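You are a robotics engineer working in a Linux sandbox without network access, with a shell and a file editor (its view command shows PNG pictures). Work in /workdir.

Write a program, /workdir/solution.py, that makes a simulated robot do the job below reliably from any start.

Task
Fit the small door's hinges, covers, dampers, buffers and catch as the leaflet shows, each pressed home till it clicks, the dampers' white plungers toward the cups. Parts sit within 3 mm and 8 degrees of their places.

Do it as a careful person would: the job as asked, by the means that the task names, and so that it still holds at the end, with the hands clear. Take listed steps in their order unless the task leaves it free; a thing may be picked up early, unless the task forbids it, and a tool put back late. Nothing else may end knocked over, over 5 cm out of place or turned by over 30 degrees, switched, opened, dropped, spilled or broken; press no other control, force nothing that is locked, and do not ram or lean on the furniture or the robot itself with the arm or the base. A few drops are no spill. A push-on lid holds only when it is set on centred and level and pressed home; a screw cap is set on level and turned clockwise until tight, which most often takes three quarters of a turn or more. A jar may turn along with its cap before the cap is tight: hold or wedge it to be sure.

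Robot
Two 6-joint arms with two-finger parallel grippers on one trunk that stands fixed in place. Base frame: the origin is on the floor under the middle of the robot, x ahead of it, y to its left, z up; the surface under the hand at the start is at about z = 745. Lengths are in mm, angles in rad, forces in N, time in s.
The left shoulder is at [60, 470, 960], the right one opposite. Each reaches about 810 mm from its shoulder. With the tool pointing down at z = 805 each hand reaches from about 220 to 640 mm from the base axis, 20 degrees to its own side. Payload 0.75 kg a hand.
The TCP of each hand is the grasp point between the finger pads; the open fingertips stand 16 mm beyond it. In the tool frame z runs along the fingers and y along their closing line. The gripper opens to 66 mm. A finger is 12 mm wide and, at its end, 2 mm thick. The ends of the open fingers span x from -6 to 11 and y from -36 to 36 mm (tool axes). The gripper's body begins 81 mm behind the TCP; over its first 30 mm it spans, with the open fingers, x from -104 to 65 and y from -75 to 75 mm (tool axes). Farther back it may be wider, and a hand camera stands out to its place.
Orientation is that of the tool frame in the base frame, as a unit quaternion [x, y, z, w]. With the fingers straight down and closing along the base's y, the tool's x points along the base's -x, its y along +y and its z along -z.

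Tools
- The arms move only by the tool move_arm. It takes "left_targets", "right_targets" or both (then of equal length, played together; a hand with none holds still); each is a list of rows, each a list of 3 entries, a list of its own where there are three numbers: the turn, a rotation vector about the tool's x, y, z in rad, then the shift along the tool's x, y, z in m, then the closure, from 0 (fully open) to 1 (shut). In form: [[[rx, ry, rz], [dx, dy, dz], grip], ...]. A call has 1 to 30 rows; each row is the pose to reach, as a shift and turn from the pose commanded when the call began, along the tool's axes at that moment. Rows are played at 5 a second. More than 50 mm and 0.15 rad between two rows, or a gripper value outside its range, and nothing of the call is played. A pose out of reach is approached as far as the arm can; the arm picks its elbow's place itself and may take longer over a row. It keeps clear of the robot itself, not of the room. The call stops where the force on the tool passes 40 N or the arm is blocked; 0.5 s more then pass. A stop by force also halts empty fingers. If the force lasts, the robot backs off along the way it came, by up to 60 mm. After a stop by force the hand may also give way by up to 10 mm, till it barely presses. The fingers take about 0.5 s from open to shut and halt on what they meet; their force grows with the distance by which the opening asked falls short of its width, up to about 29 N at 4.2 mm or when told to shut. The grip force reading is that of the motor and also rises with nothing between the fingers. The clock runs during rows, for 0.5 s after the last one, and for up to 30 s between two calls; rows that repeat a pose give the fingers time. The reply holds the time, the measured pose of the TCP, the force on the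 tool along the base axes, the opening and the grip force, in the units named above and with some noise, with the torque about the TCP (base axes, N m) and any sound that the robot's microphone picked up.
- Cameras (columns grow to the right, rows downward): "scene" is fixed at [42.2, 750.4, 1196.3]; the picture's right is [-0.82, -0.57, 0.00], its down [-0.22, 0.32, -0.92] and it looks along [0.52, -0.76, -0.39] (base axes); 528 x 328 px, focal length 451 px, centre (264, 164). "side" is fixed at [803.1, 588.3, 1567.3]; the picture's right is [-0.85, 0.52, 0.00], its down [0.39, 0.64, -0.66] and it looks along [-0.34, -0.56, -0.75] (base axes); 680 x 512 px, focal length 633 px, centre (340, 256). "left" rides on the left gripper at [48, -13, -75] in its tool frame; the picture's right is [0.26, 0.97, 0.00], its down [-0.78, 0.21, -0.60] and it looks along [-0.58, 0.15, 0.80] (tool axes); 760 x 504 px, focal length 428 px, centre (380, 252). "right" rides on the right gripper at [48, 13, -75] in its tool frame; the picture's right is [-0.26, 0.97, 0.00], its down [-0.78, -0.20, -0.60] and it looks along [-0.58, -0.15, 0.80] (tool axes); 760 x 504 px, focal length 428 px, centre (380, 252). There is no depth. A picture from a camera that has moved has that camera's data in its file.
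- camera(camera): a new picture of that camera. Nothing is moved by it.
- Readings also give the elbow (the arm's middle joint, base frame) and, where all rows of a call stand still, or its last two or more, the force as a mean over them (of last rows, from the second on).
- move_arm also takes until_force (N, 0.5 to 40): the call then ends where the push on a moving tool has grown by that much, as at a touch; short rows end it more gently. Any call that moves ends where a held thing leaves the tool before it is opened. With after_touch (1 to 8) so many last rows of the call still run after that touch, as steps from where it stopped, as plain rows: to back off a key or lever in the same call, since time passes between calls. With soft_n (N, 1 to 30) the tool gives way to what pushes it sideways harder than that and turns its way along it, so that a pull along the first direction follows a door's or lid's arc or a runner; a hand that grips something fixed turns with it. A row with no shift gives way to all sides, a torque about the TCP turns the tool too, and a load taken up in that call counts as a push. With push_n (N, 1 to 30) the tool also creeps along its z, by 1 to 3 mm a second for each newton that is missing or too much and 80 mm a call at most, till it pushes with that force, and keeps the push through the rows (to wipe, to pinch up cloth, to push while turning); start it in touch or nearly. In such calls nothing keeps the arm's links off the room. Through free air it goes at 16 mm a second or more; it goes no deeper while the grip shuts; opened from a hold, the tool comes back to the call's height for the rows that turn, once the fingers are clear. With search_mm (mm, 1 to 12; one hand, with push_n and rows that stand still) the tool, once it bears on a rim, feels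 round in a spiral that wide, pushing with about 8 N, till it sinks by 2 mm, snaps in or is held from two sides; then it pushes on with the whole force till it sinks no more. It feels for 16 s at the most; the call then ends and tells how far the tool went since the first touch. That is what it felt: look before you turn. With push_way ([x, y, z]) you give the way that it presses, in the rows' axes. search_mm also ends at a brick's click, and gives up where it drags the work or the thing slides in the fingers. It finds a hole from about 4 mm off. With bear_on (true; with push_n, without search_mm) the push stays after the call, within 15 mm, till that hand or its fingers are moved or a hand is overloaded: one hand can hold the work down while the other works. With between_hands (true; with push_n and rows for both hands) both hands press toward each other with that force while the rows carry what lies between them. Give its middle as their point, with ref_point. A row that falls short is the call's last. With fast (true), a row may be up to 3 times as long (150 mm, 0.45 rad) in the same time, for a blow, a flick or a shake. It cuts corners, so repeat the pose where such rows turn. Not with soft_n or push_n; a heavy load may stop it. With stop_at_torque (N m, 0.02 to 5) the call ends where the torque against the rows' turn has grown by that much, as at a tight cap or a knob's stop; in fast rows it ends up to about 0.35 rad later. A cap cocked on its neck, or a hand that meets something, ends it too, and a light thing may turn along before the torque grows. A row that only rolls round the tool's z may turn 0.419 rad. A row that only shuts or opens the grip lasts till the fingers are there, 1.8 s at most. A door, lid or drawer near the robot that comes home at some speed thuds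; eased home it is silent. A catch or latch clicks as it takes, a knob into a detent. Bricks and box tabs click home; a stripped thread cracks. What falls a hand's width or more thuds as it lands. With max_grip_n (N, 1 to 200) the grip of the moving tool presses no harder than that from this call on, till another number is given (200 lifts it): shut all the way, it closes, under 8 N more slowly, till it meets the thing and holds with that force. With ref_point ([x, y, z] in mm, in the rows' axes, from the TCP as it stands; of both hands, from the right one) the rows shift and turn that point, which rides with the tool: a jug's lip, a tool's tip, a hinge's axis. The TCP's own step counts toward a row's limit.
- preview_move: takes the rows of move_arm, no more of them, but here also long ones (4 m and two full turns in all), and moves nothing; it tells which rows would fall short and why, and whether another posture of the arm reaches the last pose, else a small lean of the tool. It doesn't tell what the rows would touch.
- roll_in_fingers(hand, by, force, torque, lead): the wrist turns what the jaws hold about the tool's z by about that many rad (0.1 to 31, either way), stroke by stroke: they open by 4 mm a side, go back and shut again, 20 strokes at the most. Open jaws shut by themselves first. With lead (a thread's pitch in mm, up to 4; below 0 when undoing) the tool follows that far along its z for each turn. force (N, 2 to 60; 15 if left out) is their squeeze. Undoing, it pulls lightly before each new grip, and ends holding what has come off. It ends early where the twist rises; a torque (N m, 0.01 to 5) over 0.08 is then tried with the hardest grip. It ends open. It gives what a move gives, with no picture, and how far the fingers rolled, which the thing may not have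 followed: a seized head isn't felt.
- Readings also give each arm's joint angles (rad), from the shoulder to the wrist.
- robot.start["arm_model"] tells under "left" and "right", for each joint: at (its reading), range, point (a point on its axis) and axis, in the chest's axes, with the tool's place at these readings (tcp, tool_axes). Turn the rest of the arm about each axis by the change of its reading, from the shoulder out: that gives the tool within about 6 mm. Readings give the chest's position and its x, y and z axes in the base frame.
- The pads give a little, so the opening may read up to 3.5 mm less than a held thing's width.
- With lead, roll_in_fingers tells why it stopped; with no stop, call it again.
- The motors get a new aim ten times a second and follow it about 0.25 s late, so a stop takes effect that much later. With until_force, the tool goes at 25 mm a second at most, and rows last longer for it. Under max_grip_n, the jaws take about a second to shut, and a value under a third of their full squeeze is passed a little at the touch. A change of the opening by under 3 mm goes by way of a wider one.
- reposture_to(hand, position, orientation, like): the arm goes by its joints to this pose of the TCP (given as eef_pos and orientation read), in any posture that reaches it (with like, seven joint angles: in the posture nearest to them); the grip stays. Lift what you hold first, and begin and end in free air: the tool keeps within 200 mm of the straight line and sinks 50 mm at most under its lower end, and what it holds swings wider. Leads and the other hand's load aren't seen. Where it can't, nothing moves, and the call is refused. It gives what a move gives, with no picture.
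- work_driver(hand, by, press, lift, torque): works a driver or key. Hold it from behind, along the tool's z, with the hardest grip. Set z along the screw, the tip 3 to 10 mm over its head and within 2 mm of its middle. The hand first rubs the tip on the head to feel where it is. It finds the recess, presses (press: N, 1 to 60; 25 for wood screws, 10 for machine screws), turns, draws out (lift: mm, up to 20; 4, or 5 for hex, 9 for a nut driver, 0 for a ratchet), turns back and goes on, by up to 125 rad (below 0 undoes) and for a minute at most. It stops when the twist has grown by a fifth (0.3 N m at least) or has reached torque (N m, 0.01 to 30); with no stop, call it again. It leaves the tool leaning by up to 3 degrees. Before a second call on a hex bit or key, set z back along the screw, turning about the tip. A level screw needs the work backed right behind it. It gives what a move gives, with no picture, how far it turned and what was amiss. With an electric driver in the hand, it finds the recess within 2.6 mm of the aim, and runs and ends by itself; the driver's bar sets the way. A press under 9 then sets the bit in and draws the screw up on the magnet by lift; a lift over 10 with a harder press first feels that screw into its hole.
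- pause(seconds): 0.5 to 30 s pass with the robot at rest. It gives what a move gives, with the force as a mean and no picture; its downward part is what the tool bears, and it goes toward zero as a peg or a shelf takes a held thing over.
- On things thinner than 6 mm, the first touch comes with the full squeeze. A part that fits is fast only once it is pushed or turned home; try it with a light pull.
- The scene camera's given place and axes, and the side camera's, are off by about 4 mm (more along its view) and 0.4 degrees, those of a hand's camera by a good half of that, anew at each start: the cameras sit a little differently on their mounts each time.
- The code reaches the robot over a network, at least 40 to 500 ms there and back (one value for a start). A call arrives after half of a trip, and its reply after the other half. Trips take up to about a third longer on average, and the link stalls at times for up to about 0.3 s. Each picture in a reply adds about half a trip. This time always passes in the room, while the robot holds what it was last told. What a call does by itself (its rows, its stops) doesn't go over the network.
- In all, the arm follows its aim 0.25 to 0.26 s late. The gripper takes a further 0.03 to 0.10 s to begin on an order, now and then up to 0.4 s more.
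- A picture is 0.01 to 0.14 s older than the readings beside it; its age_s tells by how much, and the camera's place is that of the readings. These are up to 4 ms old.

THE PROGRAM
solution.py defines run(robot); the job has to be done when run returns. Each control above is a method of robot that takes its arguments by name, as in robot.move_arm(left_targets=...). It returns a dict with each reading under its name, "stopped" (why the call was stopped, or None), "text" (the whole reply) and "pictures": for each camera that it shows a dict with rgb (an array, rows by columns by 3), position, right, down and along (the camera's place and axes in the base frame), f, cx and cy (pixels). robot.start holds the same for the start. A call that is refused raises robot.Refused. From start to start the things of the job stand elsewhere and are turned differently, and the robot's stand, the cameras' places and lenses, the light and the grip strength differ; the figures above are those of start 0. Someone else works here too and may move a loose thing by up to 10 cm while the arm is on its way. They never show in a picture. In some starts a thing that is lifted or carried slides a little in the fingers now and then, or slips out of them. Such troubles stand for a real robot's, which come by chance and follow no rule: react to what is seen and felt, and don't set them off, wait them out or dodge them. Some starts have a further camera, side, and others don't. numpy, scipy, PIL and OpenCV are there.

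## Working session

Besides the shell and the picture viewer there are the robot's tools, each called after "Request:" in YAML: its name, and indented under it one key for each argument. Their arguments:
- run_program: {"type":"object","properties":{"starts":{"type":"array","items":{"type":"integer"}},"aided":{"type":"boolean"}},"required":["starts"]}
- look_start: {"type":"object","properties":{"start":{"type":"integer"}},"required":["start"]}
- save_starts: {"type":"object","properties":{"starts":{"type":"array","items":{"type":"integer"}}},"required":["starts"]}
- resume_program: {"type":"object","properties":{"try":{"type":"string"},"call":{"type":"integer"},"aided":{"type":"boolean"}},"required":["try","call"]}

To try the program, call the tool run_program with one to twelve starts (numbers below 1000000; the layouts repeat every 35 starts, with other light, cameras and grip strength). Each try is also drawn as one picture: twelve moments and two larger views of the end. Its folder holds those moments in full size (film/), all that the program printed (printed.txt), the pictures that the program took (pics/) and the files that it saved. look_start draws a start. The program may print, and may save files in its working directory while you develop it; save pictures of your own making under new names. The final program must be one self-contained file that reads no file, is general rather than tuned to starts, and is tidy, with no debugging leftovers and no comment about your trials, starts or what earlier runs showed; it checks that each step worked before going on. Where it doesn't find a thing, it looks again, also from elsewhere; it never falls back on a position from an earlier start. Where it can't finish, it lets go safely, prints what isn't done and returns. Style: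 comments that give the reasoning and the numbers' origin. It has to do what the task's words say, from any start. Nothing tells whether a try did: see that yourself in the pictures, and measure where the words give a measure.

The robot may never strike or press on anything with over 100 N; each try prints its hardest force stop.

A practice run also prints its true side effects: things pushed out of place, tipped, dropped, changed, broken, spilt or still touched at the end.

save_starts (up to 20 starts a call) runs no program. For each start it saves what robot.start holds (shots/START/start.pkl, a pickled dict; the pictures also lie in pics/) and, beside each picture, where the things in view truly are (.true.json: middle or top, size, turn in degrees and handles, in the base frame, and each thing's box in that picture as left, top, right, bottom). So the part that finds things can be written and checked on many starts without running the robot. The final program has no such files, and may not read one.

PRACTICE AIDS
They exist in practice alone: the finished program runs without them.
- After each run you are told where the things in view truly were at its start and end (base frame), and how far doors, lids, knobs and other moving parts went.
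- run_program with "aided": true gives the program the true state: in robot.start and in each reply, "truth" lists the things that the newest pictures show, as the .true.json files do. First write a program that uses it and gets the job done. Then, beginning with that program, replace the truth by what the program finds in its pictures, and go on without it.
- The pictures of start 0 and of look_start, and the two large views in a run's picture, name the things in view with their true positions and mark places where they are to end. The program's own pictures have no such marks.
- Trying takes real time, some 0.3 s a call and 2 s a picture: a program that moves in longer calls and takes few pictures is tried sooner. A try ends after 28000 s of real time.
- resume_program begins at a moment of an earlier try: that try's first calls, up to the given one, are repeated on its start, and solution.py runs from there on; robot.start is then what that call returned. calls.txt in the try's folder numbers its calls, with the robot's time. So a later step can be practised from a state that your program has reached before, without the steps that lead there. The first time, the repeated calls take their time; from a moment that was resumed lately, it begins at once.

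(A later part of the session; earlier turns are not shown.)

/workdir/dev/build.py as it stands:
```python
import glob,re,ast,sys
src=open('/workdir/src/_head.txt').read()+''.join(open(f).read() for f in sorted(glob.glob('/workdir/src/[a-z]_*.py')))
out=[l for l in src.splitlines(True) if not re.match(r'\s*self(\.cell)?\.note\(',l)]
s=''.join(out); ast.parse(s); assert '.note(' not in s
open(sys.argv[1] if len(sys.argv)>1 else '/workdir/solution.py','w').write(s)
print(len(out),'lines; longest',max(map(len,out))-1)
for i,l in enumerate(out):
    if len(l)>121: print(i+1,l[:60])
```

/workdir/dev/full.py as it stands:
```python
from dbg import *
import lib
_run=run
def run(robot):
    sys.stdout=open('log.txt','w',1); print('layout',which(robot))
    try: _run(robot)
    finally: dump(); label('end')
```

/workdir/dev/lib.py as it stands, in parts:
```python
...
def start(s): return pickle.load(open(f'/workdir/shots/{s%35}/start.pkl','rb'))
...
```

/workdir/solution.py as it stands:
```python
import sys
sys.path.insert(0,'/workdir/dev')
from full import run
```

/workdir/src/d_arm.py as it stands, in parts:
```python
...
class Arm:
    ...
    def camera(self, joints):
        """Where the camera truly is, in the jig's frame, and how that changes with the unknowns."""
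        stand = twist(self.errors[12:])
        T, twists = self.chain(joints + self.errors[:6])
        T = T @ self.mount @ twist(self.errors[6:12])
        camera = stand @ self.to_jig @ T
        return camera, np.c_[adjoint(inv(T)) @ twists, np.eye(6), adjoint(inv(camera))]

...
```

```bash
cd /workdir && python3 dev/build.py && wc -l solution.py && python3 -c "import ast;ast.parse(open('solution.py').read());print('ok')" && grep -n "note(" solution.py | head
```

```text
2205 lines; longest 120
2205 solution.py
ok
```

```bash
cd /workdir && cp -r src src_v9 && cp solution.py built_v9.py
```

```text
(no output)
```

Request:
run_program:
  starts: [141,142,143,144,145,146,147,148,149,150,151,152]

```text
start 141: the program ran to its end; ended at 1046 s after 735 calls; force stops 0; side effects: none; picture: runs/040_start141/film.png
truly, at the start (base frame, mm): press-in hinge middle [572.0, 416.0, 759.0], turned -163.0 degrees; press-in hinge middle [378.0, -253.0, 767.0], turned -161.0 degrees; cup cover middle [570.0, 225.0, 768.0], turned -90.0 degrees; cup cover middle [570.0, -265.0, 768.0], turned -90.0 degrees; hinge damper middle [369.0, 28.0, 767.0], turned -87.0 degrees; hinge damper middle [627.0, -295.0, 770.0], turned -33.0 degrees; door buffer middle [498.0, 327.0, 766.0], turned 148.0 degrees; door buffer middle [640.0, -353.0, 766.0], turned 151.0 degrees; magnet catch middle [444.0, -395.0, 754.0], turned 14.0 degrees; door jig board middle [520.0, -20.0, 763.0], turned -90.0 degrees; small cabinet door middle [553.0, -20.0, 766.0], turned -90.0 degrees
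truly, at the end (base frame, mm): press-in hinge middle [451.0, 90.0, 785.0], turned -90.0 degrees; press-in hinge middle [451.0, -130.0, 785.0], turned -90.0 degrees; cup cover middle [494.0, 90.0, 780.0], turned -90.0 degrees; cup cover middle [494.0, -130.0, 780.0], turned -90.0 degrees; hinge damper middle [442.0, 90.0, 805.0], turned -90.0 degrees; hinge damper middle [442.0, -130.0, 805.0], turned -90.0 degrees; door buffer middle [627.0, 135.0, 777.0], turned 74.0 degrees; door buffer middle [627.0, -175.0, 777.0], turned 177.0 degrees; magnet catch middle [627.0, -20.0, 776.0], turned 156.0 degrees
All parts are home.

start 142: the program ran to its end; ended at 1241 s after 827 calls; force stops 0; side effects: none; picture: runs/040_start142/film.png
truly, at the start (base frame, mm): press-in hinge middle [348.0, 126.0, 763.0], turned -70.0 degrees; press-in hinge middle [361.0, -25.0, 759.0], turned -178.0 degrees; cup cover middle [570.0, 175.0, 768.0], turned -90.0 degrees; cup cover middle [570.0, -315.0, 768.0], turned -90.0 degrees; hinge damper middle [389.0, 216.0, 767.0], turned -46.0 degrees; hinge damper middle [512.0, -470.0, 755.0], turned -51.0 degrees; door buffer middle [533.0, 157.0, 764.0], turned 88.0 degrees; door buffer middle [427.0, -461.0, 754.0], turned 125.0 degrees; magnet catch middle [367.0, -289.0, 754.0], turned 105.0 degrees; door jig board middle [520.0, -70.0, 763.0], turned -90.0 degrees; small cabinet door middle [553.0, -70.0, 766.0], turned -90.0 degrees
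truly, at the end (base frame, mm): press-in hinge middle [450.0, -180.0, 785.0], turned -90.0 degrees; press-in hinge middle [450.0, 40.0, 785.0], turned -90.0 degrees; cup cover middle [493.0, 40.0, 780.0], turned -90.0 degrees; cup cover middle [492.0, -180.0, 780.0], turned -89.0 degrees; hinge damper middle [441.0, 40.0, 805.0], turned -90.0 degrees; hinge damper middle [440.0, -179.0, 805.0], turned -90.0 degrees; door buffer middle [625.0, -225.0, 777.0], turned 59.0 degrees; door buffer middle [626.0, 85.0, 777.0], turned 46.0 degrees; magnet catch middle [626.0, -70.0, 776.0], turned -33.0 degrees
All parts are home.

start 143: the program ran to its end; ended at 1308 s after 785 calls; force stops 0; side effects: none; picture: runs/040_start143/film.png
truly, at the start (base frame, mm): press-in hinge middle [377.0, 165.0, 767.0], turned -121.0 degrees; press-in hinge middle [395.0, -113.0, 770.0], turned 40.0 degrees; cup cover middle [570.0, 225.0, 768.0], turned -90.0 degrees; cup cover middle [570.0, -265.0, 768.0], turned -90.0 degrees; hinge damper middle [508.0, 227.0, 772.0], turned -173.0 degrees; hinge damper middle [391.0, -360.0, 767.0], turned -115.0 degrees; door buffer middle [351.0, 304.0, 754.0], turned -141.0 degrees; door buffer middle [429.0, -198.0, 766.0], turned -110.0 degrees; magnet catch middle [406.0, -413.0, 754.0], turned -155.0 degrees; door jig board middle [520.0, -20.0, 763.0], turned -90.0 degrees; small cabinet door middle [553.0, -20.0, 766.0], turned -90.0 degrees
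truly, at the end (base frame, mm): press-in hinge middle [450.0, 90.0, 785.0], turned -90.0 degrees; press-in hinge middle [451.0, -130.0, 785.0], turned -90.0 degrees; cup cover middle [493.0, 90.0, 780.0], turned -90.0 degrees; cup cover middle [494.0, -130.0, 780.0], turned -89.0 degrees; hinge damper middle [441.0, 90.0, 805.0], turned -90.0 degrees; hinge damper middle [442.0, -130.0, 805.0], turned -89.0 degrees; door buffer middle [627.0, -174.0, 777.0], turned 118.0 degrees; magnet catch middle [626.0, -19.0, 776.0], turned -101.0 degrees
setback: the catch is not where it was
All parts are home.

start 144: the program ran to its end; ended at 1041 s after 758 calls; force stops 0; side effects: none; picture: runs/040_start144/film.png
truly, at the start (base frame, mm): press-in hinge middle [386.0, -82.0, 767.0], turned -36.0 degrees; press-in hinge middle [388.0, -355.0, 762.0], turned 94.0 degrees; cup cover middle [570.0, 175.0, 768.0], turned -90.0 degrees; cup cover middle [570.0, -315.0, 768.0], turned -90.0 degrees; hinge damper middle [418.0, 250.0, 767.0], turned -17.0 degrees; hinge damper middle [487.0, -448.0, 755.0], turned 95.0 degrees; door buffer middle [531.0, 316.0, 754.0], turned -84.0 degrees; door buffer middle [415.0, -180.0, 766.0], turned -140.0 degrees; magnet catch middle [709.0, -301.0, 754.0], turned -102.0 degrees; door jig board middle [520.0, -70.0, 763.0], turned -90.0 degrees; small cabinet door middle [553.0, -70.0, 766.0], turned -90.0 degrees
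truly, at the end (base frame, mm): press-in hinge middle [450.0, -180.0, 785.0], turned -90.0 degrees; press-in hinge middle [450.0, 40.0, 785.0], turned -90.0 degrees; cup cover middle [493.0, 40.0, 780.0], turned -90.0 degrees; cup cover middle [493.0, -180.0, 780.0], turned -90.0 degrees; hinge damper middle [441.0, 40.0, 805.0], turned -90.0 degrees; hinge damper middle [441.0, -180.0, 805.0], turned -90.0 degrees; door buffer middle [626.0, -225.0, 777.0], turned 111.0 degrees; door buffer middle [626.0, 85.0, 777.0], turned 84.0 degrees; magnet catch middle [626.0, -70.0, 776.0], turned 153.0 degrees
All parts are home.

start 145: the program ran to its end; ended at 1850 s after 1009 calls; force stops 0; side effects: none; picture: runs/040_start145/film.png
truly, at the start (base frame, mm): press-in hinge middle [603.0, 230.0, 770.0], turned 74.0 degrees; press-in hinge middle [363.0, -155.0, 763.0], turned -158.0 degrees; cup cover middle [570.0, 125.0, 768.0], turned -90.0 degrees; cup cover middle [570.0, -365.0, 768.0], turned -90.0 degrees; hinge damper middle [548.0, 268.0, 755.0], turned 21.0 degrees; hinge damper middle [677.0, -428.0, 755.0], turned 7.0 degrees; door buffer middle [396.0, -81.0, 766.0], turned 160.0 degrees; door buffer middle [597.0, -350.0, 764.0], turned -89.0 degrees; magnet catch middle [385.0, -305.0, 766.0], turned 99.0 degrees; door jig board middle [520.0, -120.0, 763.0], turned -90.0 degrees; small cabinet door middle [553.0, -120.0, 766.0], turned -90.0 degrees
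truly, at the end (base frame, mm): press-in hinge middle [451.0, -11.0, 785.0], turned -90.0 degrees; press-in hinge middle [452.0, -231.0, 785.0], turned -90.0 degrees; cup cover middle [495.0, -231.0, 780.0], turned -90.0 degrees; cup cover middle [493.0, -11.0, 780.0], turned -90.0 degrees; hinge damper middle [443.0, -231.0, 805.0], turned -89.0 degrees; hinge damper middle [441.0, -11.0, 805.0], turned -90.0 degrees; door buffer middle [626.0, 35.0, 777.0], turned 157.0 degrees; door buffer middle [628.0, -275.0, 777.0], turned 153.0 degrees; magnet catch middle [627.0, -120.0, 776.0], turned 8.0 degrees
setback: the hinge has moved
setback: the hinge is not where it was
setback: the damper is not where it was
All parts are home.

start 146: the program ran to its end; ended at 1121 s after 842 calls; force stops 0; side effects: none; picture: runs/040_start146/film.png
truly, at the start (base frame, mm): press-in hinge middle [408.0, 4.0, 770.0], turned 174.0 degrees; press-in hinge middle [694.0, -407.0, 761.0], turned 135.0 degrees; cup cover middle [570.0, 175.0, 768.0], turned -90.0 degrees; cup cover middle [570.0, -315.0, 768.0], turned -90.0 degrees; hinge damper middle [365.0, 178.0, 757.0], turned 176.0 degrees; hinge damper middle [505.0, -455.0, 756.0], turned 158.0 degrees; door buffer middle [387.0, 133.0, 766.0], turned 80.0 degrees; door buffer middle [443.0, -319.0, 766.0], turned -5.0 degrees; magnet catch middle [425.0, -263.0, 766.0], turned -177.0 degrees; door jig board middle [520.0, -70.0, 763.0], turned -90.0 degrees; small cabinet door middle [553.0, -70.0, 766.0], turned -90.0 degrees
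truly, at the end (base frame, mm): press-in hinge middle [450.0, 40.0, 785.0], turned -90.0 degrees; press-in hinge middle [451.0, -180.0, 785.0], turned -90.0 degrees; cup cover middle [494.0, -180.0, 780.0], turned -90.0 degrees; cup cover middle [493.0, 40.0, 780.0], turned -90.0 degrees; hinge damper middle [442.0, -180.0, 805.0], turned -90.0 degrees; hinge damper middle [441.0, 40.0, 805.0], turned -89.0 degrees; door buffer middle [625.0, 85.0, 777.0], turned -169.0 degrees; door buffer middle [627.0, -225.0, 777.0], turned -164.0 degrees; magnet catch middle [626.0, -70.0, 776.0], turned 122.0 degrees
All parts are home.

start 147: the program ran to its end; ended at 1127 s after 767 calls; force stops 0; side effects: none; picture: runs/040_start147/film.png
truly, at the start (base frame, mm): press-in hinge middle [363.0, -96.0, 759.0], turned 2.0 degrees; press-in hinge middle [378.0, -253.0, 767.0], turned -39.0 degrees; cup cover middle [570.0, 225.0, 768.0], turned -90.0 degrees; cup cover middle [570.0, -265.0, 768.0], turned -90.0 degrees; hinge damper middle [384.0, 35.0, 767.0], turned 84.0 degrees; hinge damper middle [440.0, -431.0, 755.0], turned 141.0 degrees; door buffer middle [514.0, 359.0, 754.0], turned 150.0 degrees; door buffer middle [527.0, -444.0, 754.0], turned 65.0 degrees; magnet catch middle [562.0, -359.0, 766.0], turned 14.0 degrees; door jig board middle [520.0, -20.0, 763.0], turned -90.0 degrees; small cabinet door middle [553.0, -20.0, 766.0], turned -90.0 degrees
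truly, at the end (base frame, mm): press-in hinge middle [451.0, 90.0, 785.0], turned -90.0 degrees; press-in hinge middle [451.0, -130.0, 785.0], turned -90.0 degrees; cup cover middle [494.0, 90.0, 780.0], turned -90.0 degrees; cup cover middle [494.0, -130.0, 780.0], turned -90.0 degrees; hinge damper middle [442.0, 90.0, 805.0], turned -90.0 degrees; hinge damper middle [442.0, -130.0, 805.0], turned -90.0 degrees; door buffer middle [627.0, 135.0, 777.0], turned 69.0 degrees; door buffer middle [627.0, -175.0, 777.0], turned 0.0 degrees; magnet catch middle [627.0, -20.0, 776.0], turned -1.0 degrees
setback: the catch has moved
setback: the catch is not where it was
setback: the arm fell short
All parts are home.

start 148: the program ran to its end; ended at 1292 s after 935 calls; force stops 0; side effects: none; picture: runs/040_start148/film.png
truly, at the start (base frame, mm): press-in hinge middle [640.0, 344.0, 762.0], turned 55.0 degrees; press-in hinge middle [438.0, -240.0, 767.0], turned -87.0 degrees; cup cover middle [620.0, 225.0, 768.0], turned -90.0 degrees; cup cover middle [620.0, -265.0, 768.0], turned -90.0 degrees; hinge damper middle [436.0, -22.0, 767.0], turned -147.0 degrees; hinge damper middle [671.0, -411.0, 755.0], turned 135.0 degrees; door buffer middle [504.0, 366.0, 754.0], turned -137.0 degrees; door buffer middle [689.0, -323.0, 766.0], turned -11.0 degrees; magnet catch middle [585.0, -373.0, 766.0], turned 54.0 degrees; door jig board middle [570.0, -20.0, 763.0], turned -90.0 degrees; small cabinet door middle [603.0, -20.0, 766.0], turned -90.0 degrees
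truly, at the end (base frame, mm): press-in hinge middle [483.0, 58.0, 785.0], turned -90.0 degrees; press-in hinge middle [484.0, -162.0, 785.0], turned -90.0 degrees; cup cover middle [526.0, 58.0, 780.0], turned -88.0 degrees; cup cover middle [526.0, -162.0, 780.0], turned -89.0 degrees; hinge damper middle [474.0, 58.0, 805.0], turned -90.0 degrees; hinge damper middle [474.0, -161.0, 805.0], turned -90.0 degrees; door buffer middle [659.0, 104.0, 777.0], turned -81.0 degrees; door buffer middle [659.0, -206.0, 777.0], turned 36.0 degrees; magnet catch middle [659.0, -51.0, 776.0], turned 139.0 degrees
All parts are home.

start 149: the program ran to its end; ended at 1142 s after 698 calls; force stops 0; side effects: none; picture: runs/040_start149/film.png
truly, at the start (base frame, mm): press-in hinge middle [346.0, 252.0, 763.0], turned -110.0 degrees; press-in hinge middle [413.0, -266.0, 779.0], turned 125.0 degrees; cup cover middle [570.0, 225.0, 768.0], turned -90.0 degrees; cup cover middle [570.0, -265.0, 768.0], turned -90.0 degrees; hinge damper middle [493.0, 389.0, 755.0], turned -29.0 degrees; hinge damper middle [403.0, -98.0, 767.0], turned 34.0 degrees; door buffer middle [561.0, 373.0, 754.0], turned 108.0 degrees; door buffer middle [555.0, -438.0, 754.0], turned -167.0 degrees; magnet catch middle [635.0, -412.0, 754.0], turned 138.0 degrees; door jig board middle [520.0, -20.0, 763.0], turned -90.0 degrees; small cabinet door middle [553.0, -20.0, 766.0], turned -90.0 degrees
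truly, at the end (base frame, mm): press-in hinge middle [450.0, 90.0, 785.0], turned -90.0 degrees; press-in hinge middle [450.0, -130.0, 785.0], turned -90.0 degrees; cup cover middle [493.0, 90.0, 780.0], turned -90.0 degrees; cup cover middle [493.0, -130.0, 780.0], turned -90.0 degrees; hinge damper middle [441.0, 90.0, 805.0], turned -90.0 degrees; hinge damper middle [441.0, -130.0, 805.0], turned -90.0 degrees; door buffer middle [626.0, 134.0, 777.0], turned 129.0 degrees; door buffer middle [625.0, -176.0, 777.0], turned 142.0 degrees; magnet catch middle [626.0, -21.0, 776.0], turned -25.0 degrees
setback: the damper has moved
setback: the damper is not where it was
All parts are home.

start 150: the program ran to its end; ended at 1373 s after 1007 calls; force stops 0; side effects: none; picture: runs/040_start150/film.png
truly, at the start (base frame, mm): press-in hinge middle [382.0, 210.0, 762.0], turned 41.0 degrees; press-in hinge middle [601.0, -391.0, 762.0], turned -110.0 degrees; cup cover middle [570.0, 225.0, 768.0], turned -90.0 degrees; cup cover middle [570.0, -265.0, 768.0], turned -90.0 degrees; hinge damper middle [391.0, 21.0, 767.0], turned 165.0 degrees; hinge damper middle [352.0, -148.0, 757.0], turned 175.0 degrees; door buffer middle [690.0, 255.0, 754.0], turned 39.0 degrees; door buffer middle [526.0, -416.0, 754.0], turned -42.0 degrees; magnet catch middle [423.0, -325.0, 766.0], turned -5.0 degrees; door jig board middle [520.0, -20.0, 763.0], turned -90.0 degrees; small cabinet door middle [553.0, -20.0, 766.0], turned -90.0 degrees; door leaflet middle [783.0, -68.0, 878.0], turned -92.0 degrees
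truly, at the end (base frame, mm): press-in hinge middle [451.0, 90.0, 785.0], turned -90.0 degrees; press-in hinge middle [451.0, -130.0, 785.0], turned -90.0 degrees; cup cover middle [494.0, 90.0, 780.0], turned -89.0 degrees; cup cover middle [493.0, -130.0, 780.0], turned -90.0 degrees; hinge damper middle [442.0, 90.0, 805.0], turned -90.0 degrees; hinge damper middle [441.0, -130.0, 805.0], turned -90.0 degrees; door buffer middle [626.0, -175.0, 777.0], turned 49.0 degrees; magnet catch middle [627.0, -20.0, 776.0], turned -59.0 degrees
setback: the buffer has slid too far in the fingers
setback: the buffer is not where it was
All parts are home.

start 151: the program ran to its end; ended at 888 s after 633 calls; force stops 0; side effects: none; picture: runs/040_start151/film.png
truly, at the start (base frame, mm): press-in hinge middle [489.0, 281.0, 765.0], turned -4.0 degrees; press-in hinge middle [517.0, -474.0, 759.0], turned -70.0 degrees; cup cover middle [570.0, 175.0, 768.0], turned -90.0 degrees; cup cover middle [570.0, -315.0, 768.0], turned -90.0 degrees; hinge damper middle [399.0, 53.0, 767.0], turned -176.0 degrees; hinge damper middle [390.0, -444.0, 760.0], turned -117.0 degrees; door buffer middle [615.0, 267.0, 766.0], turned 167.0 degrees; door buffer middle [417.0, -91.0, 766.0], turned 48.0 degrees; magnet catch middle [464.0, -380.0, 767.0], turned 159.0 degrees; door jig board middle [520.0, -70.0, 763.0], turned -90.0 degrees; small cabinet door middle [553.0, -70.0, 766.0], turned -90.0 degrees
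truly, at the end (base frame, mm): press-in hinge middle [450.0, 40.0, 785.0], turned -90.0 degrees; press-in hinge middle [450.0, -180.0, 785.0], turned -90.0 degrees; cup cover middle [493.0, 40.0, 780.0], turned -90.0 degrees; cup cover middle [493.0, -180.0, 780.0], turned -90.0 degrees; hinge damper middle [441.0, 40.0, 805.0], turned -90.0 degrees; hinge damper middle [441.0, -180.0, 805.0], turned -90.0 degrees; door buffer middle [626.0, 85.0, 777.0], turned -159.0 degrees; door buffer middle [626.0, -225.0, 777.0], turned -47.0 degrees; magnet catch middle [626.0, -70.0, 776.0], turned 114.0 degrees
All parts are home.

start 152: the program ran to its end; ended at 1166 s after 886 calls; force stops 1, the hardest at 40 N; side effects: none; picture: runs/040_start152/film.png
truly, at the start (base frame, mm): press-in hinge middle [365.0, 31.0, 759.0], turned 5.0 degrees; press-in hinge middle [363.0, -79.0, 759.0], turned 179.0 degrees; cup cover middle [570.0, 225.0, 768.0], turned -90.0 degrees; cup cover middle [570.0, -265.0, 768.0], turned -90.0 degrees; hinge damper middle [550.0, 374.0, 755.0], turned -135.0 degrees; hinge damper middle [692.0, -325.0, 755.0], turned 75.0 degrees; door buffer middle [385.0, 358.0, 754.0], turned -173.0 degrees; door buffer middle [454.0, -443.0, 754.0], turned -157.0 degrees; magnet catch middle [506.0, -361.0, 766.0], turned 161.0 degrees; door jig board middle [520.0, -20.0, 763.0], turned -90.0 degrees; small cabinet door middle [553.0, -20.0, 766.0], turned -90.0 degrees
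truly, at the end (base frame, mm): press-in hinge middle [450.0, -130.0, 785.0], turned -90.0 degrees; press-in hinge middle [450.0, 90.0, 785.0], turned -90.0 degrees; cup cover middle [493.0, 90.0, 780.0], turned -90.0 degrees; cup cover middle [493.0, -130.0, 780.0], turned -90.0 degrees; hinge damper middle [441.0, -130.0, 805.0], turned -90.0 degrees; hinge damper middle [441.0, 90.0, 805.0], turned -90.0 degrees; door buffer middle [626.0, 135.0, 777.0], turned -95.0 degrees; door buffer middle [626.0, -175.0, 777.0], turned -65.0 degrees; magnet catch middle [626.0, -20.0, 776.0], turned -115.0 degrees
setback: stopped in row 2 (right hand): the force on the tool passed its limit at 40 N (the readings are from after the stop); the commanded pose is now the measured one
setback: the arm fell short
All parts are home.
```

```bash
cd /workdir; cmp solution.py built_v9.py && echo same; ls runs/040_start143 runs/040_start143/film; ls runs/040_start143/pics | tail -5; ls runs/040_start150/pics | tail -5; cat runs/040_start143/printed.txt | tail
```

```text
same
runs/040_start143:
calls.txt
film
film.png
pics
printed.txt
solution.py

runs/040_start143/film:
00_0s.png
01_38s.png
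02_109s.png
03_158s.png
04_225s.png
05_314s.png
06_435s.png
07_603s.png
08_846s.png
09_991s.png
10_1163s.png
11_1308s.png
811_left.png
836_right.json
836_right.png
837_left.json
837_left.png
969_right.png
972_right.json
972_right.png
975_right.json
975_right.png
setback: the catch is not where it was
All parts are home.
```

View /workdir/runs/040_start143/film.png

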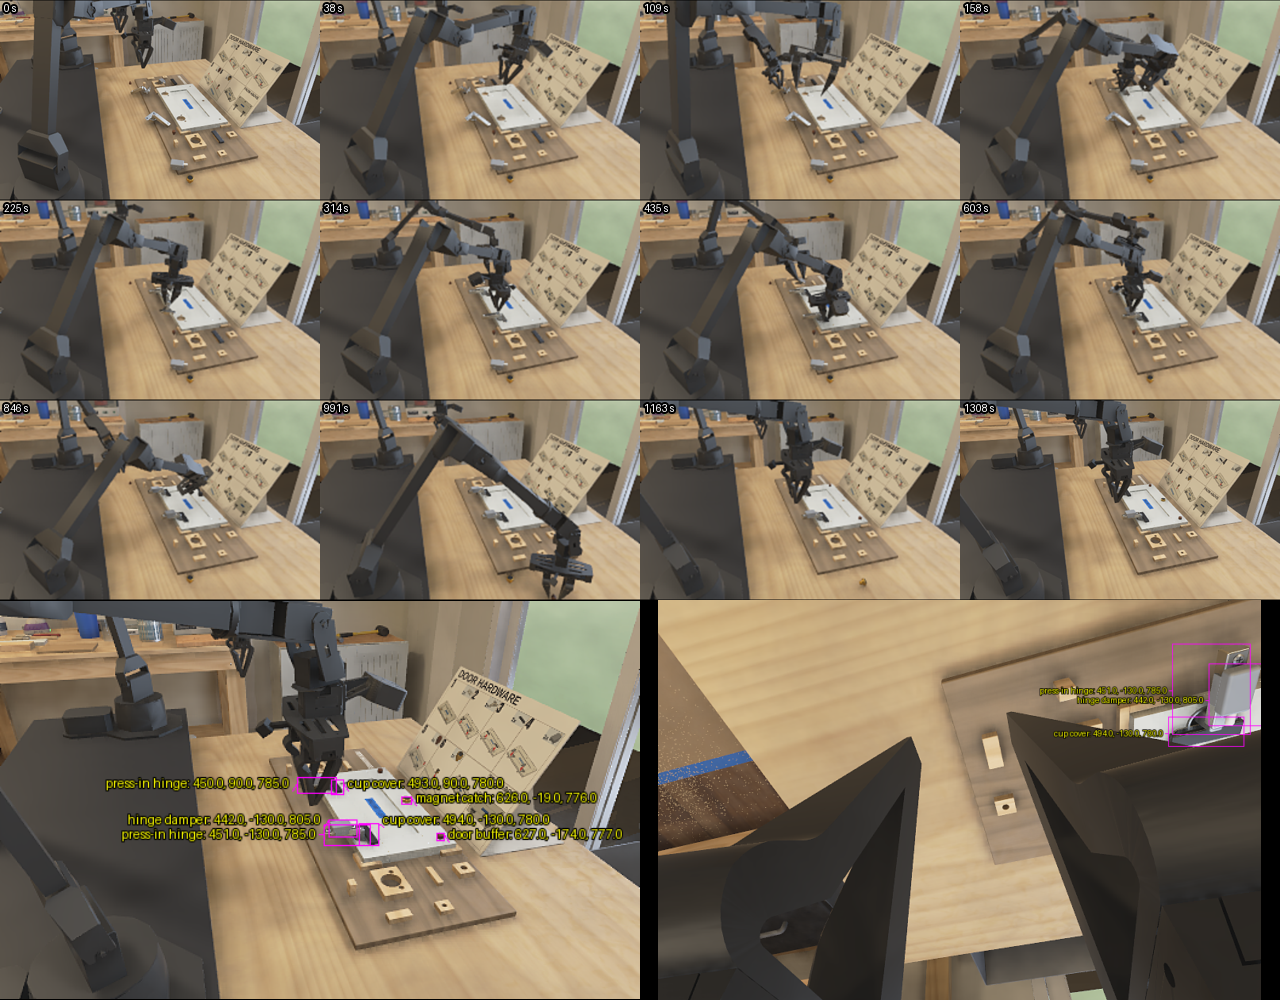

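View /workdir/runs/040_start150/film.png

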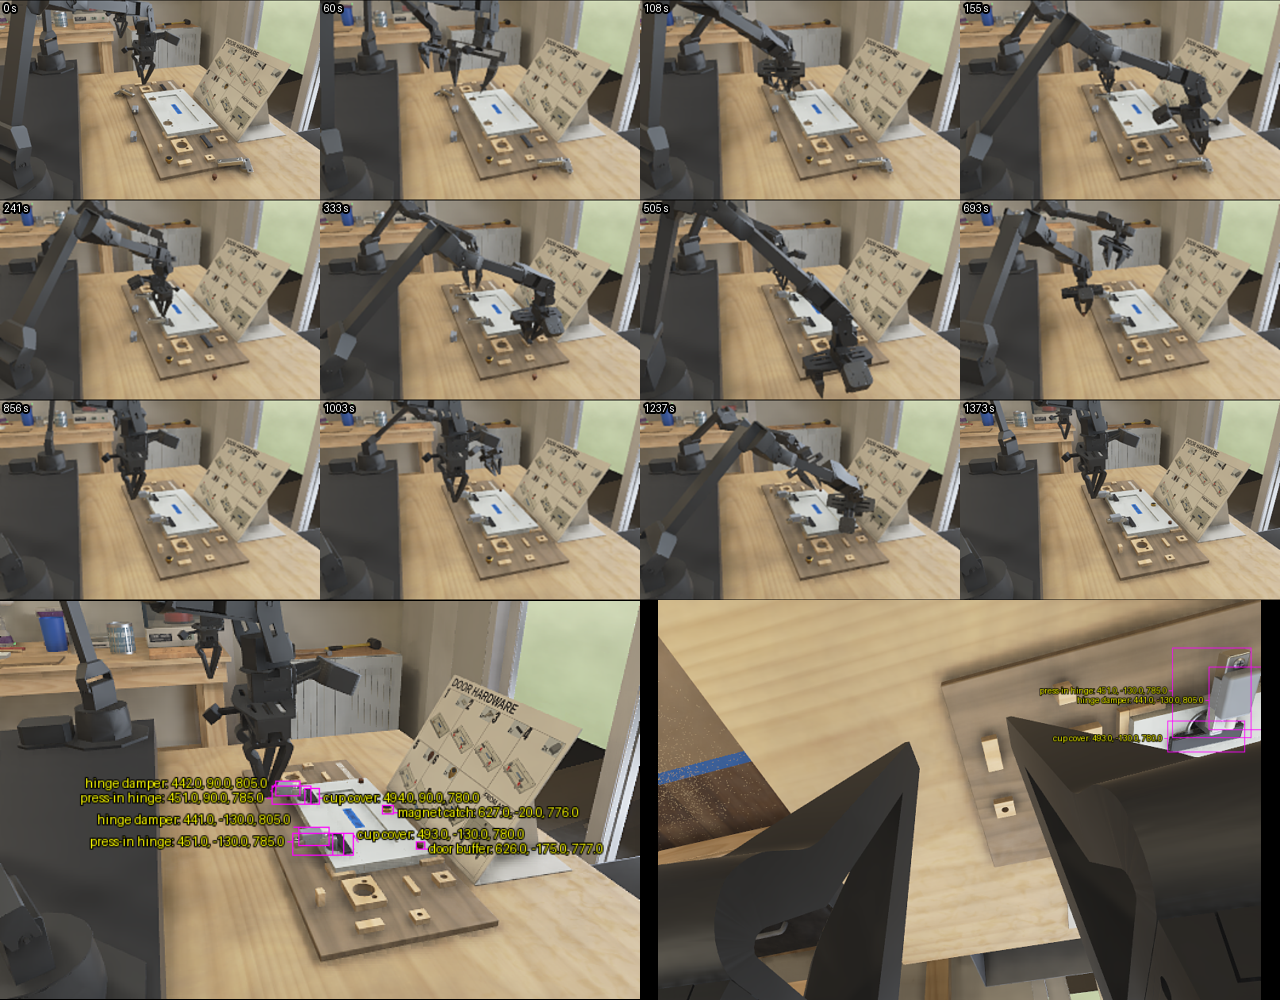

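```bash
cd /workdir && head -5 runs/040_start143/calls.txt | cut -c1-250; for s in 141 142 143 144 145 146 147 148 149 150 151 152; do echo $s snaps $(grep -c -i snap runs/040_start$s/calls.txt) pops $(grep -c -i "pop" runs/040_start$s/calls.txt) thuds $(grep -c -i "thud" runs/040_start$s/calls.txt); done; ls runs/040_start143/pics/*.png | sort -t/ -k4 -n | tail -14; ls runs/040_start150/pics/*.png | sort -t/ -k4 -n | tail -14; cat mont.py | head -20
```

```text
1 7.6 s move_arm
2 10.1 s move_arm
3 10.5 s camera
4 13.1 s move_arm
5 13.5 s camera
141 snaps 0 pops 0 thuds 0
142 snaps 0 pops 0 thuds 0
143 snaps 0 pops 0 thuds 0
144 snaps 0 pops 0 thuds 0
145 snaps 0 pops 0 thuds 0
146 snaps 0 pops 0 thuds 0
147 snaps 0 pops 0 thuds 0
148 snaps 0 pops 0 thuds 0
149 snaps 0 pops 0 thuds 0
150 snaps 0 pops 0 thuds 0
151 snaps 0 pops 0 thuds 0
152 snaps 0 pops 0 thuds 0
runs/040_start143/pics/762_right.png
runs/040_start143/pics/764_right.png
runs/040_start143/pics/766_right.png
runs/040_start143/pics/768_right.png
runs/040_start143/pics/770_right.png
runs/040_start143/pics/772_right.png
runs/040_start143/pics/774_right.png
runs/040_start143/pics/776_right.png
runs/040_start143/pics/779_right.png
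runs/040_start143/pics/782_right.png
runs/040_start143/pics/810_right.png
runs/040_start143/pics/811_left.png
runs/040_start143/pics/836_right.png
runs/040_start143/pics/837_left.png
runs/040_start150/pics/961_right.png
runs/040_start150/pics/962_left.png
runs/040_start150/pics/967_right.png
runs/040_start150/pics/969_right.png
runs/040_start150/pics/972_right.png
runs/040_start150/pics/975_right.png
runs/040_start150/pics/1000_right.png
runs/040_start150/pics/1001_left.png
runs/040_start150/pics/1026_right.png
runs/040_start150/pics/1027_left.png
runs/040_start150/pics/1030_right.png
runs/040_start150/pics/1058_right.png
runs/040_start150/pics/1061_right.png
runs/040_start150/pics/1063_right.png
import sys,cv2,numpy as np
def mont(ims,cols,scale=1.0):
    ims=[cv2.resize(i,None,fx=scale,fy=scale,interpolation=cv2.INTER_AREA if scale<1 else cv2.INTER_CUBIC) for i in ims]
    h=max(i.shape[0] for i in ims); w=max(i.shape[1] for i in ims)
    rows=(len(ims)+cols-1)//cols
    M=np.zeros((rows*h,cols*w,3),np.uint8)
    for k,i in enumerate(ims):
        M[k//cols*h:k//cols*h+i.shape[0],k%cols*w:k%cols*w+i.shape[1]]=i
    return M
if __name__=='__main__':
    out,cols,scale=sys.argv[1],int(sys.argv[2]),float(sys.argv[3])
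    ims=[]
    for f in sys.argv[4:]:
        i=cv2.imread(f); cv2.putText(i,f[-32:],(4,14),0,0.5,(0,0,255),1); ims.append(i)
    cv2.imwrite(out,mont(ims,cols,scale))
```

```bash
cd /workdir && for s in 143 150; do ls runs/040_start$s/pics/*_left.png | sort -t/ -k4 -n | tail -8 | tr '\n' ' '; echo; done; python3 mont.py v/chk143.png 2 0.85 $(ls runs/040_start143/pics/*_left.png | sort -t/ -k4 -n | tail -6); python3 mont.py v/chk150.png 2 0.85 $(ls runs/040_start150/pics/*_left.png | sort -t/ -k4 -n | tail -6); cat src/i_job.py | sed -n 1,400p | grep -n "def " 
```

```text
runs/040_start143/pics/743_left.png runs/040_start143/pics/745_left.png runs/040_start143/pics/747_left.png runs/040_start143/pics/749_left.png runs/040_start143/pics/751_left.png runs/040_start143/pics/753_left.png runs/040_start143/pics/811_left.png runs/040_start143/pics/837_left.png 
runs/040_start150/pics/812_left.png runs/040_start150/pics/814_left.png runs/040_start150/pics/818_left.png runs/040_start150/pics/839_left.png runs/040_start150/pics/937_left.png runs/040_start150/pics/962_left.png runs/040_start150/pics/1001_left.png runs/040_start150/pics/1027_left.png 
11:    def __init__(self, cost, arm, grasp, skew, source, target, seating):
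37:    def __init__(self, robot, jig, leaflet):
41:    def spots(self, part):
52:    def placings(self, part):
63:    def plan(self, part, seat, aside=False):
70:        def options(T, wanted=True, skew=np.eye(4)):
75:        def best(ends):
83:        def stop(costs, tools, askew):
118:    def refit(self, part, views):
139:    def shut(self, arm, width, over=2.):
148:    def pick(self, part, move, views):
183:    def find_hold(self, arm, eyes, trusting=True):
209:    def let_go(self, arm):
220:    def hand_cost(self, arm, tools, leeway=1., least=.02):
225:    def grounded(self, arm, tools):
232:    def set_down(self, arm, tool):
244:    def put_away(self, arm):
260:    def aim_at(self, arm, seat):
271:    def insert(self, arm, seat, tool, width):
294:            def entered():
322:    def fingering(self, point):
336:    def touch(self, arm, tool, tip):
348:    def rake(self, part):
374:    def poke(self, part, seat):
396:    def examine(self, part, seat, eyes, snapped, pressed=False):
```

View /workdir/v/chk143.png

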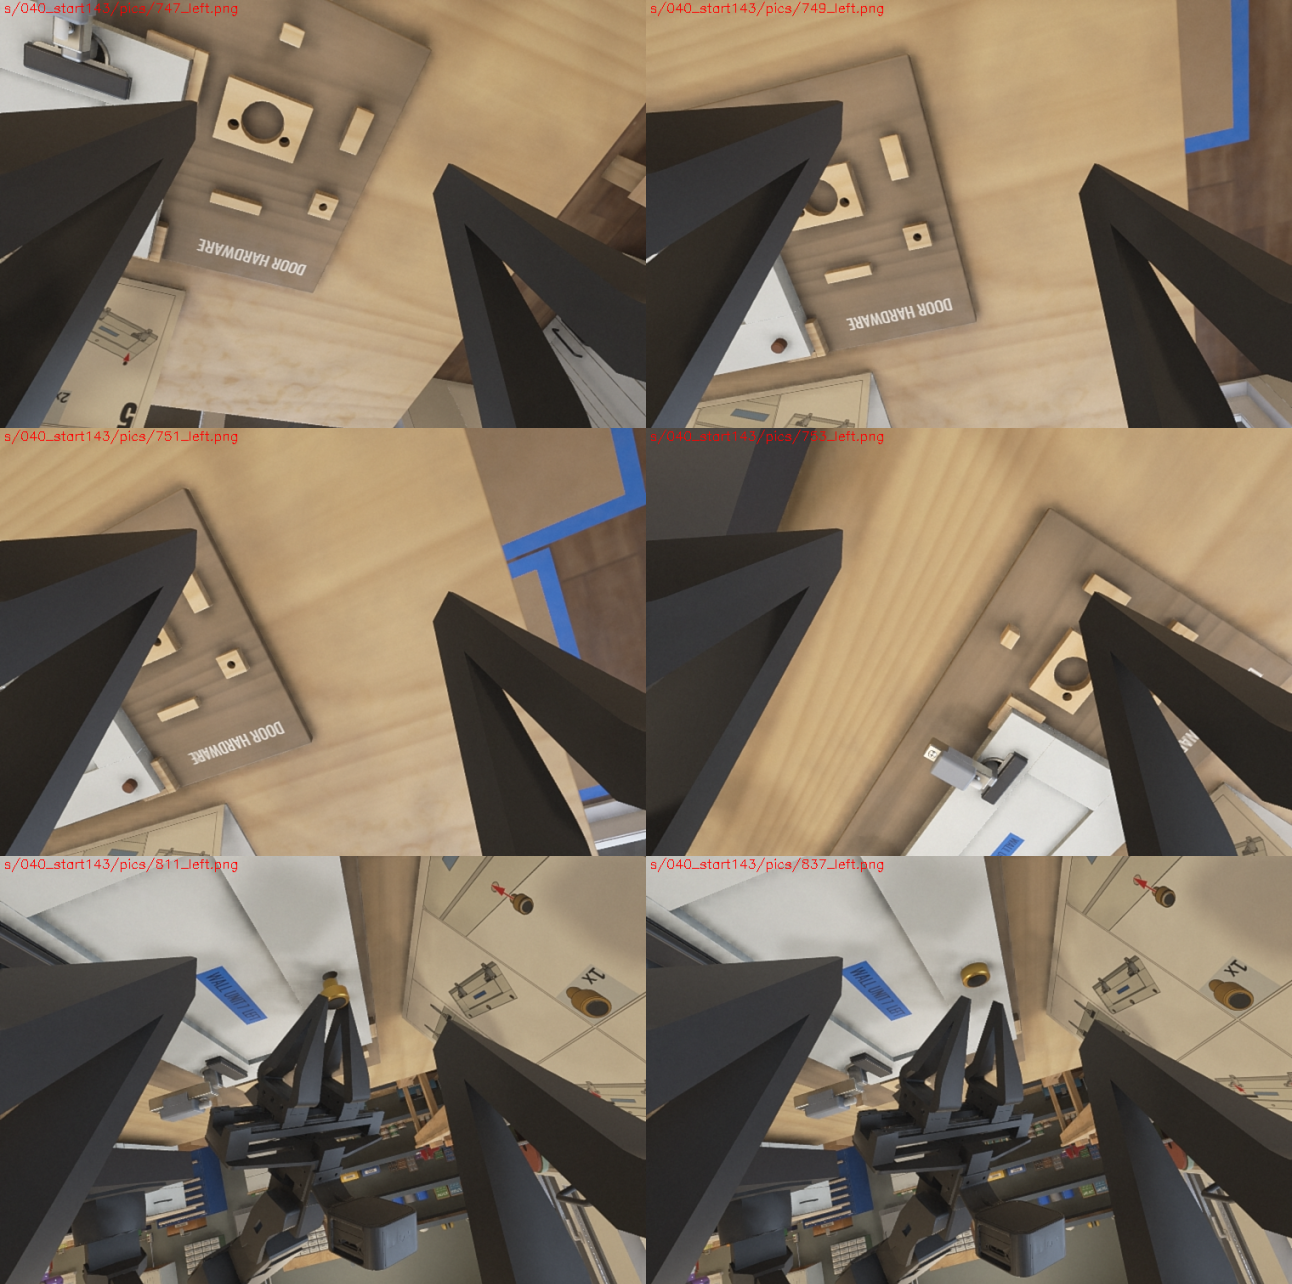

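```bash
cd /workdir && tail -2 runs/040_start143/calls.txt; tail -2 runs/040_start150/calls.txt; cat > solution.py <<'EOF'
def run(robot):
    print(robot.start.get("left_eef_pos"), robot.start.get("right_eef_pos"))
    for p in ([450, 200, 950], [500, 180, 920], [500, 130, 920]):
        try:
            robot.reposture_to(hand="left", position=p, orientation=[0, 1, 0, 0])
        except robot.Refused as e:
            print("refused", e)
            continue
        r = robot.camera(camera="left")
        for t in r.get("truth", []):
            if "buffer" in str(t):
                print(p, str(t)[:200])
EOF
```

```text
784 1303.4 s move_arm
785 1307.5 s move_arm
1006 1371.6 s move_arm
1007 1373.0 s move_arm
```

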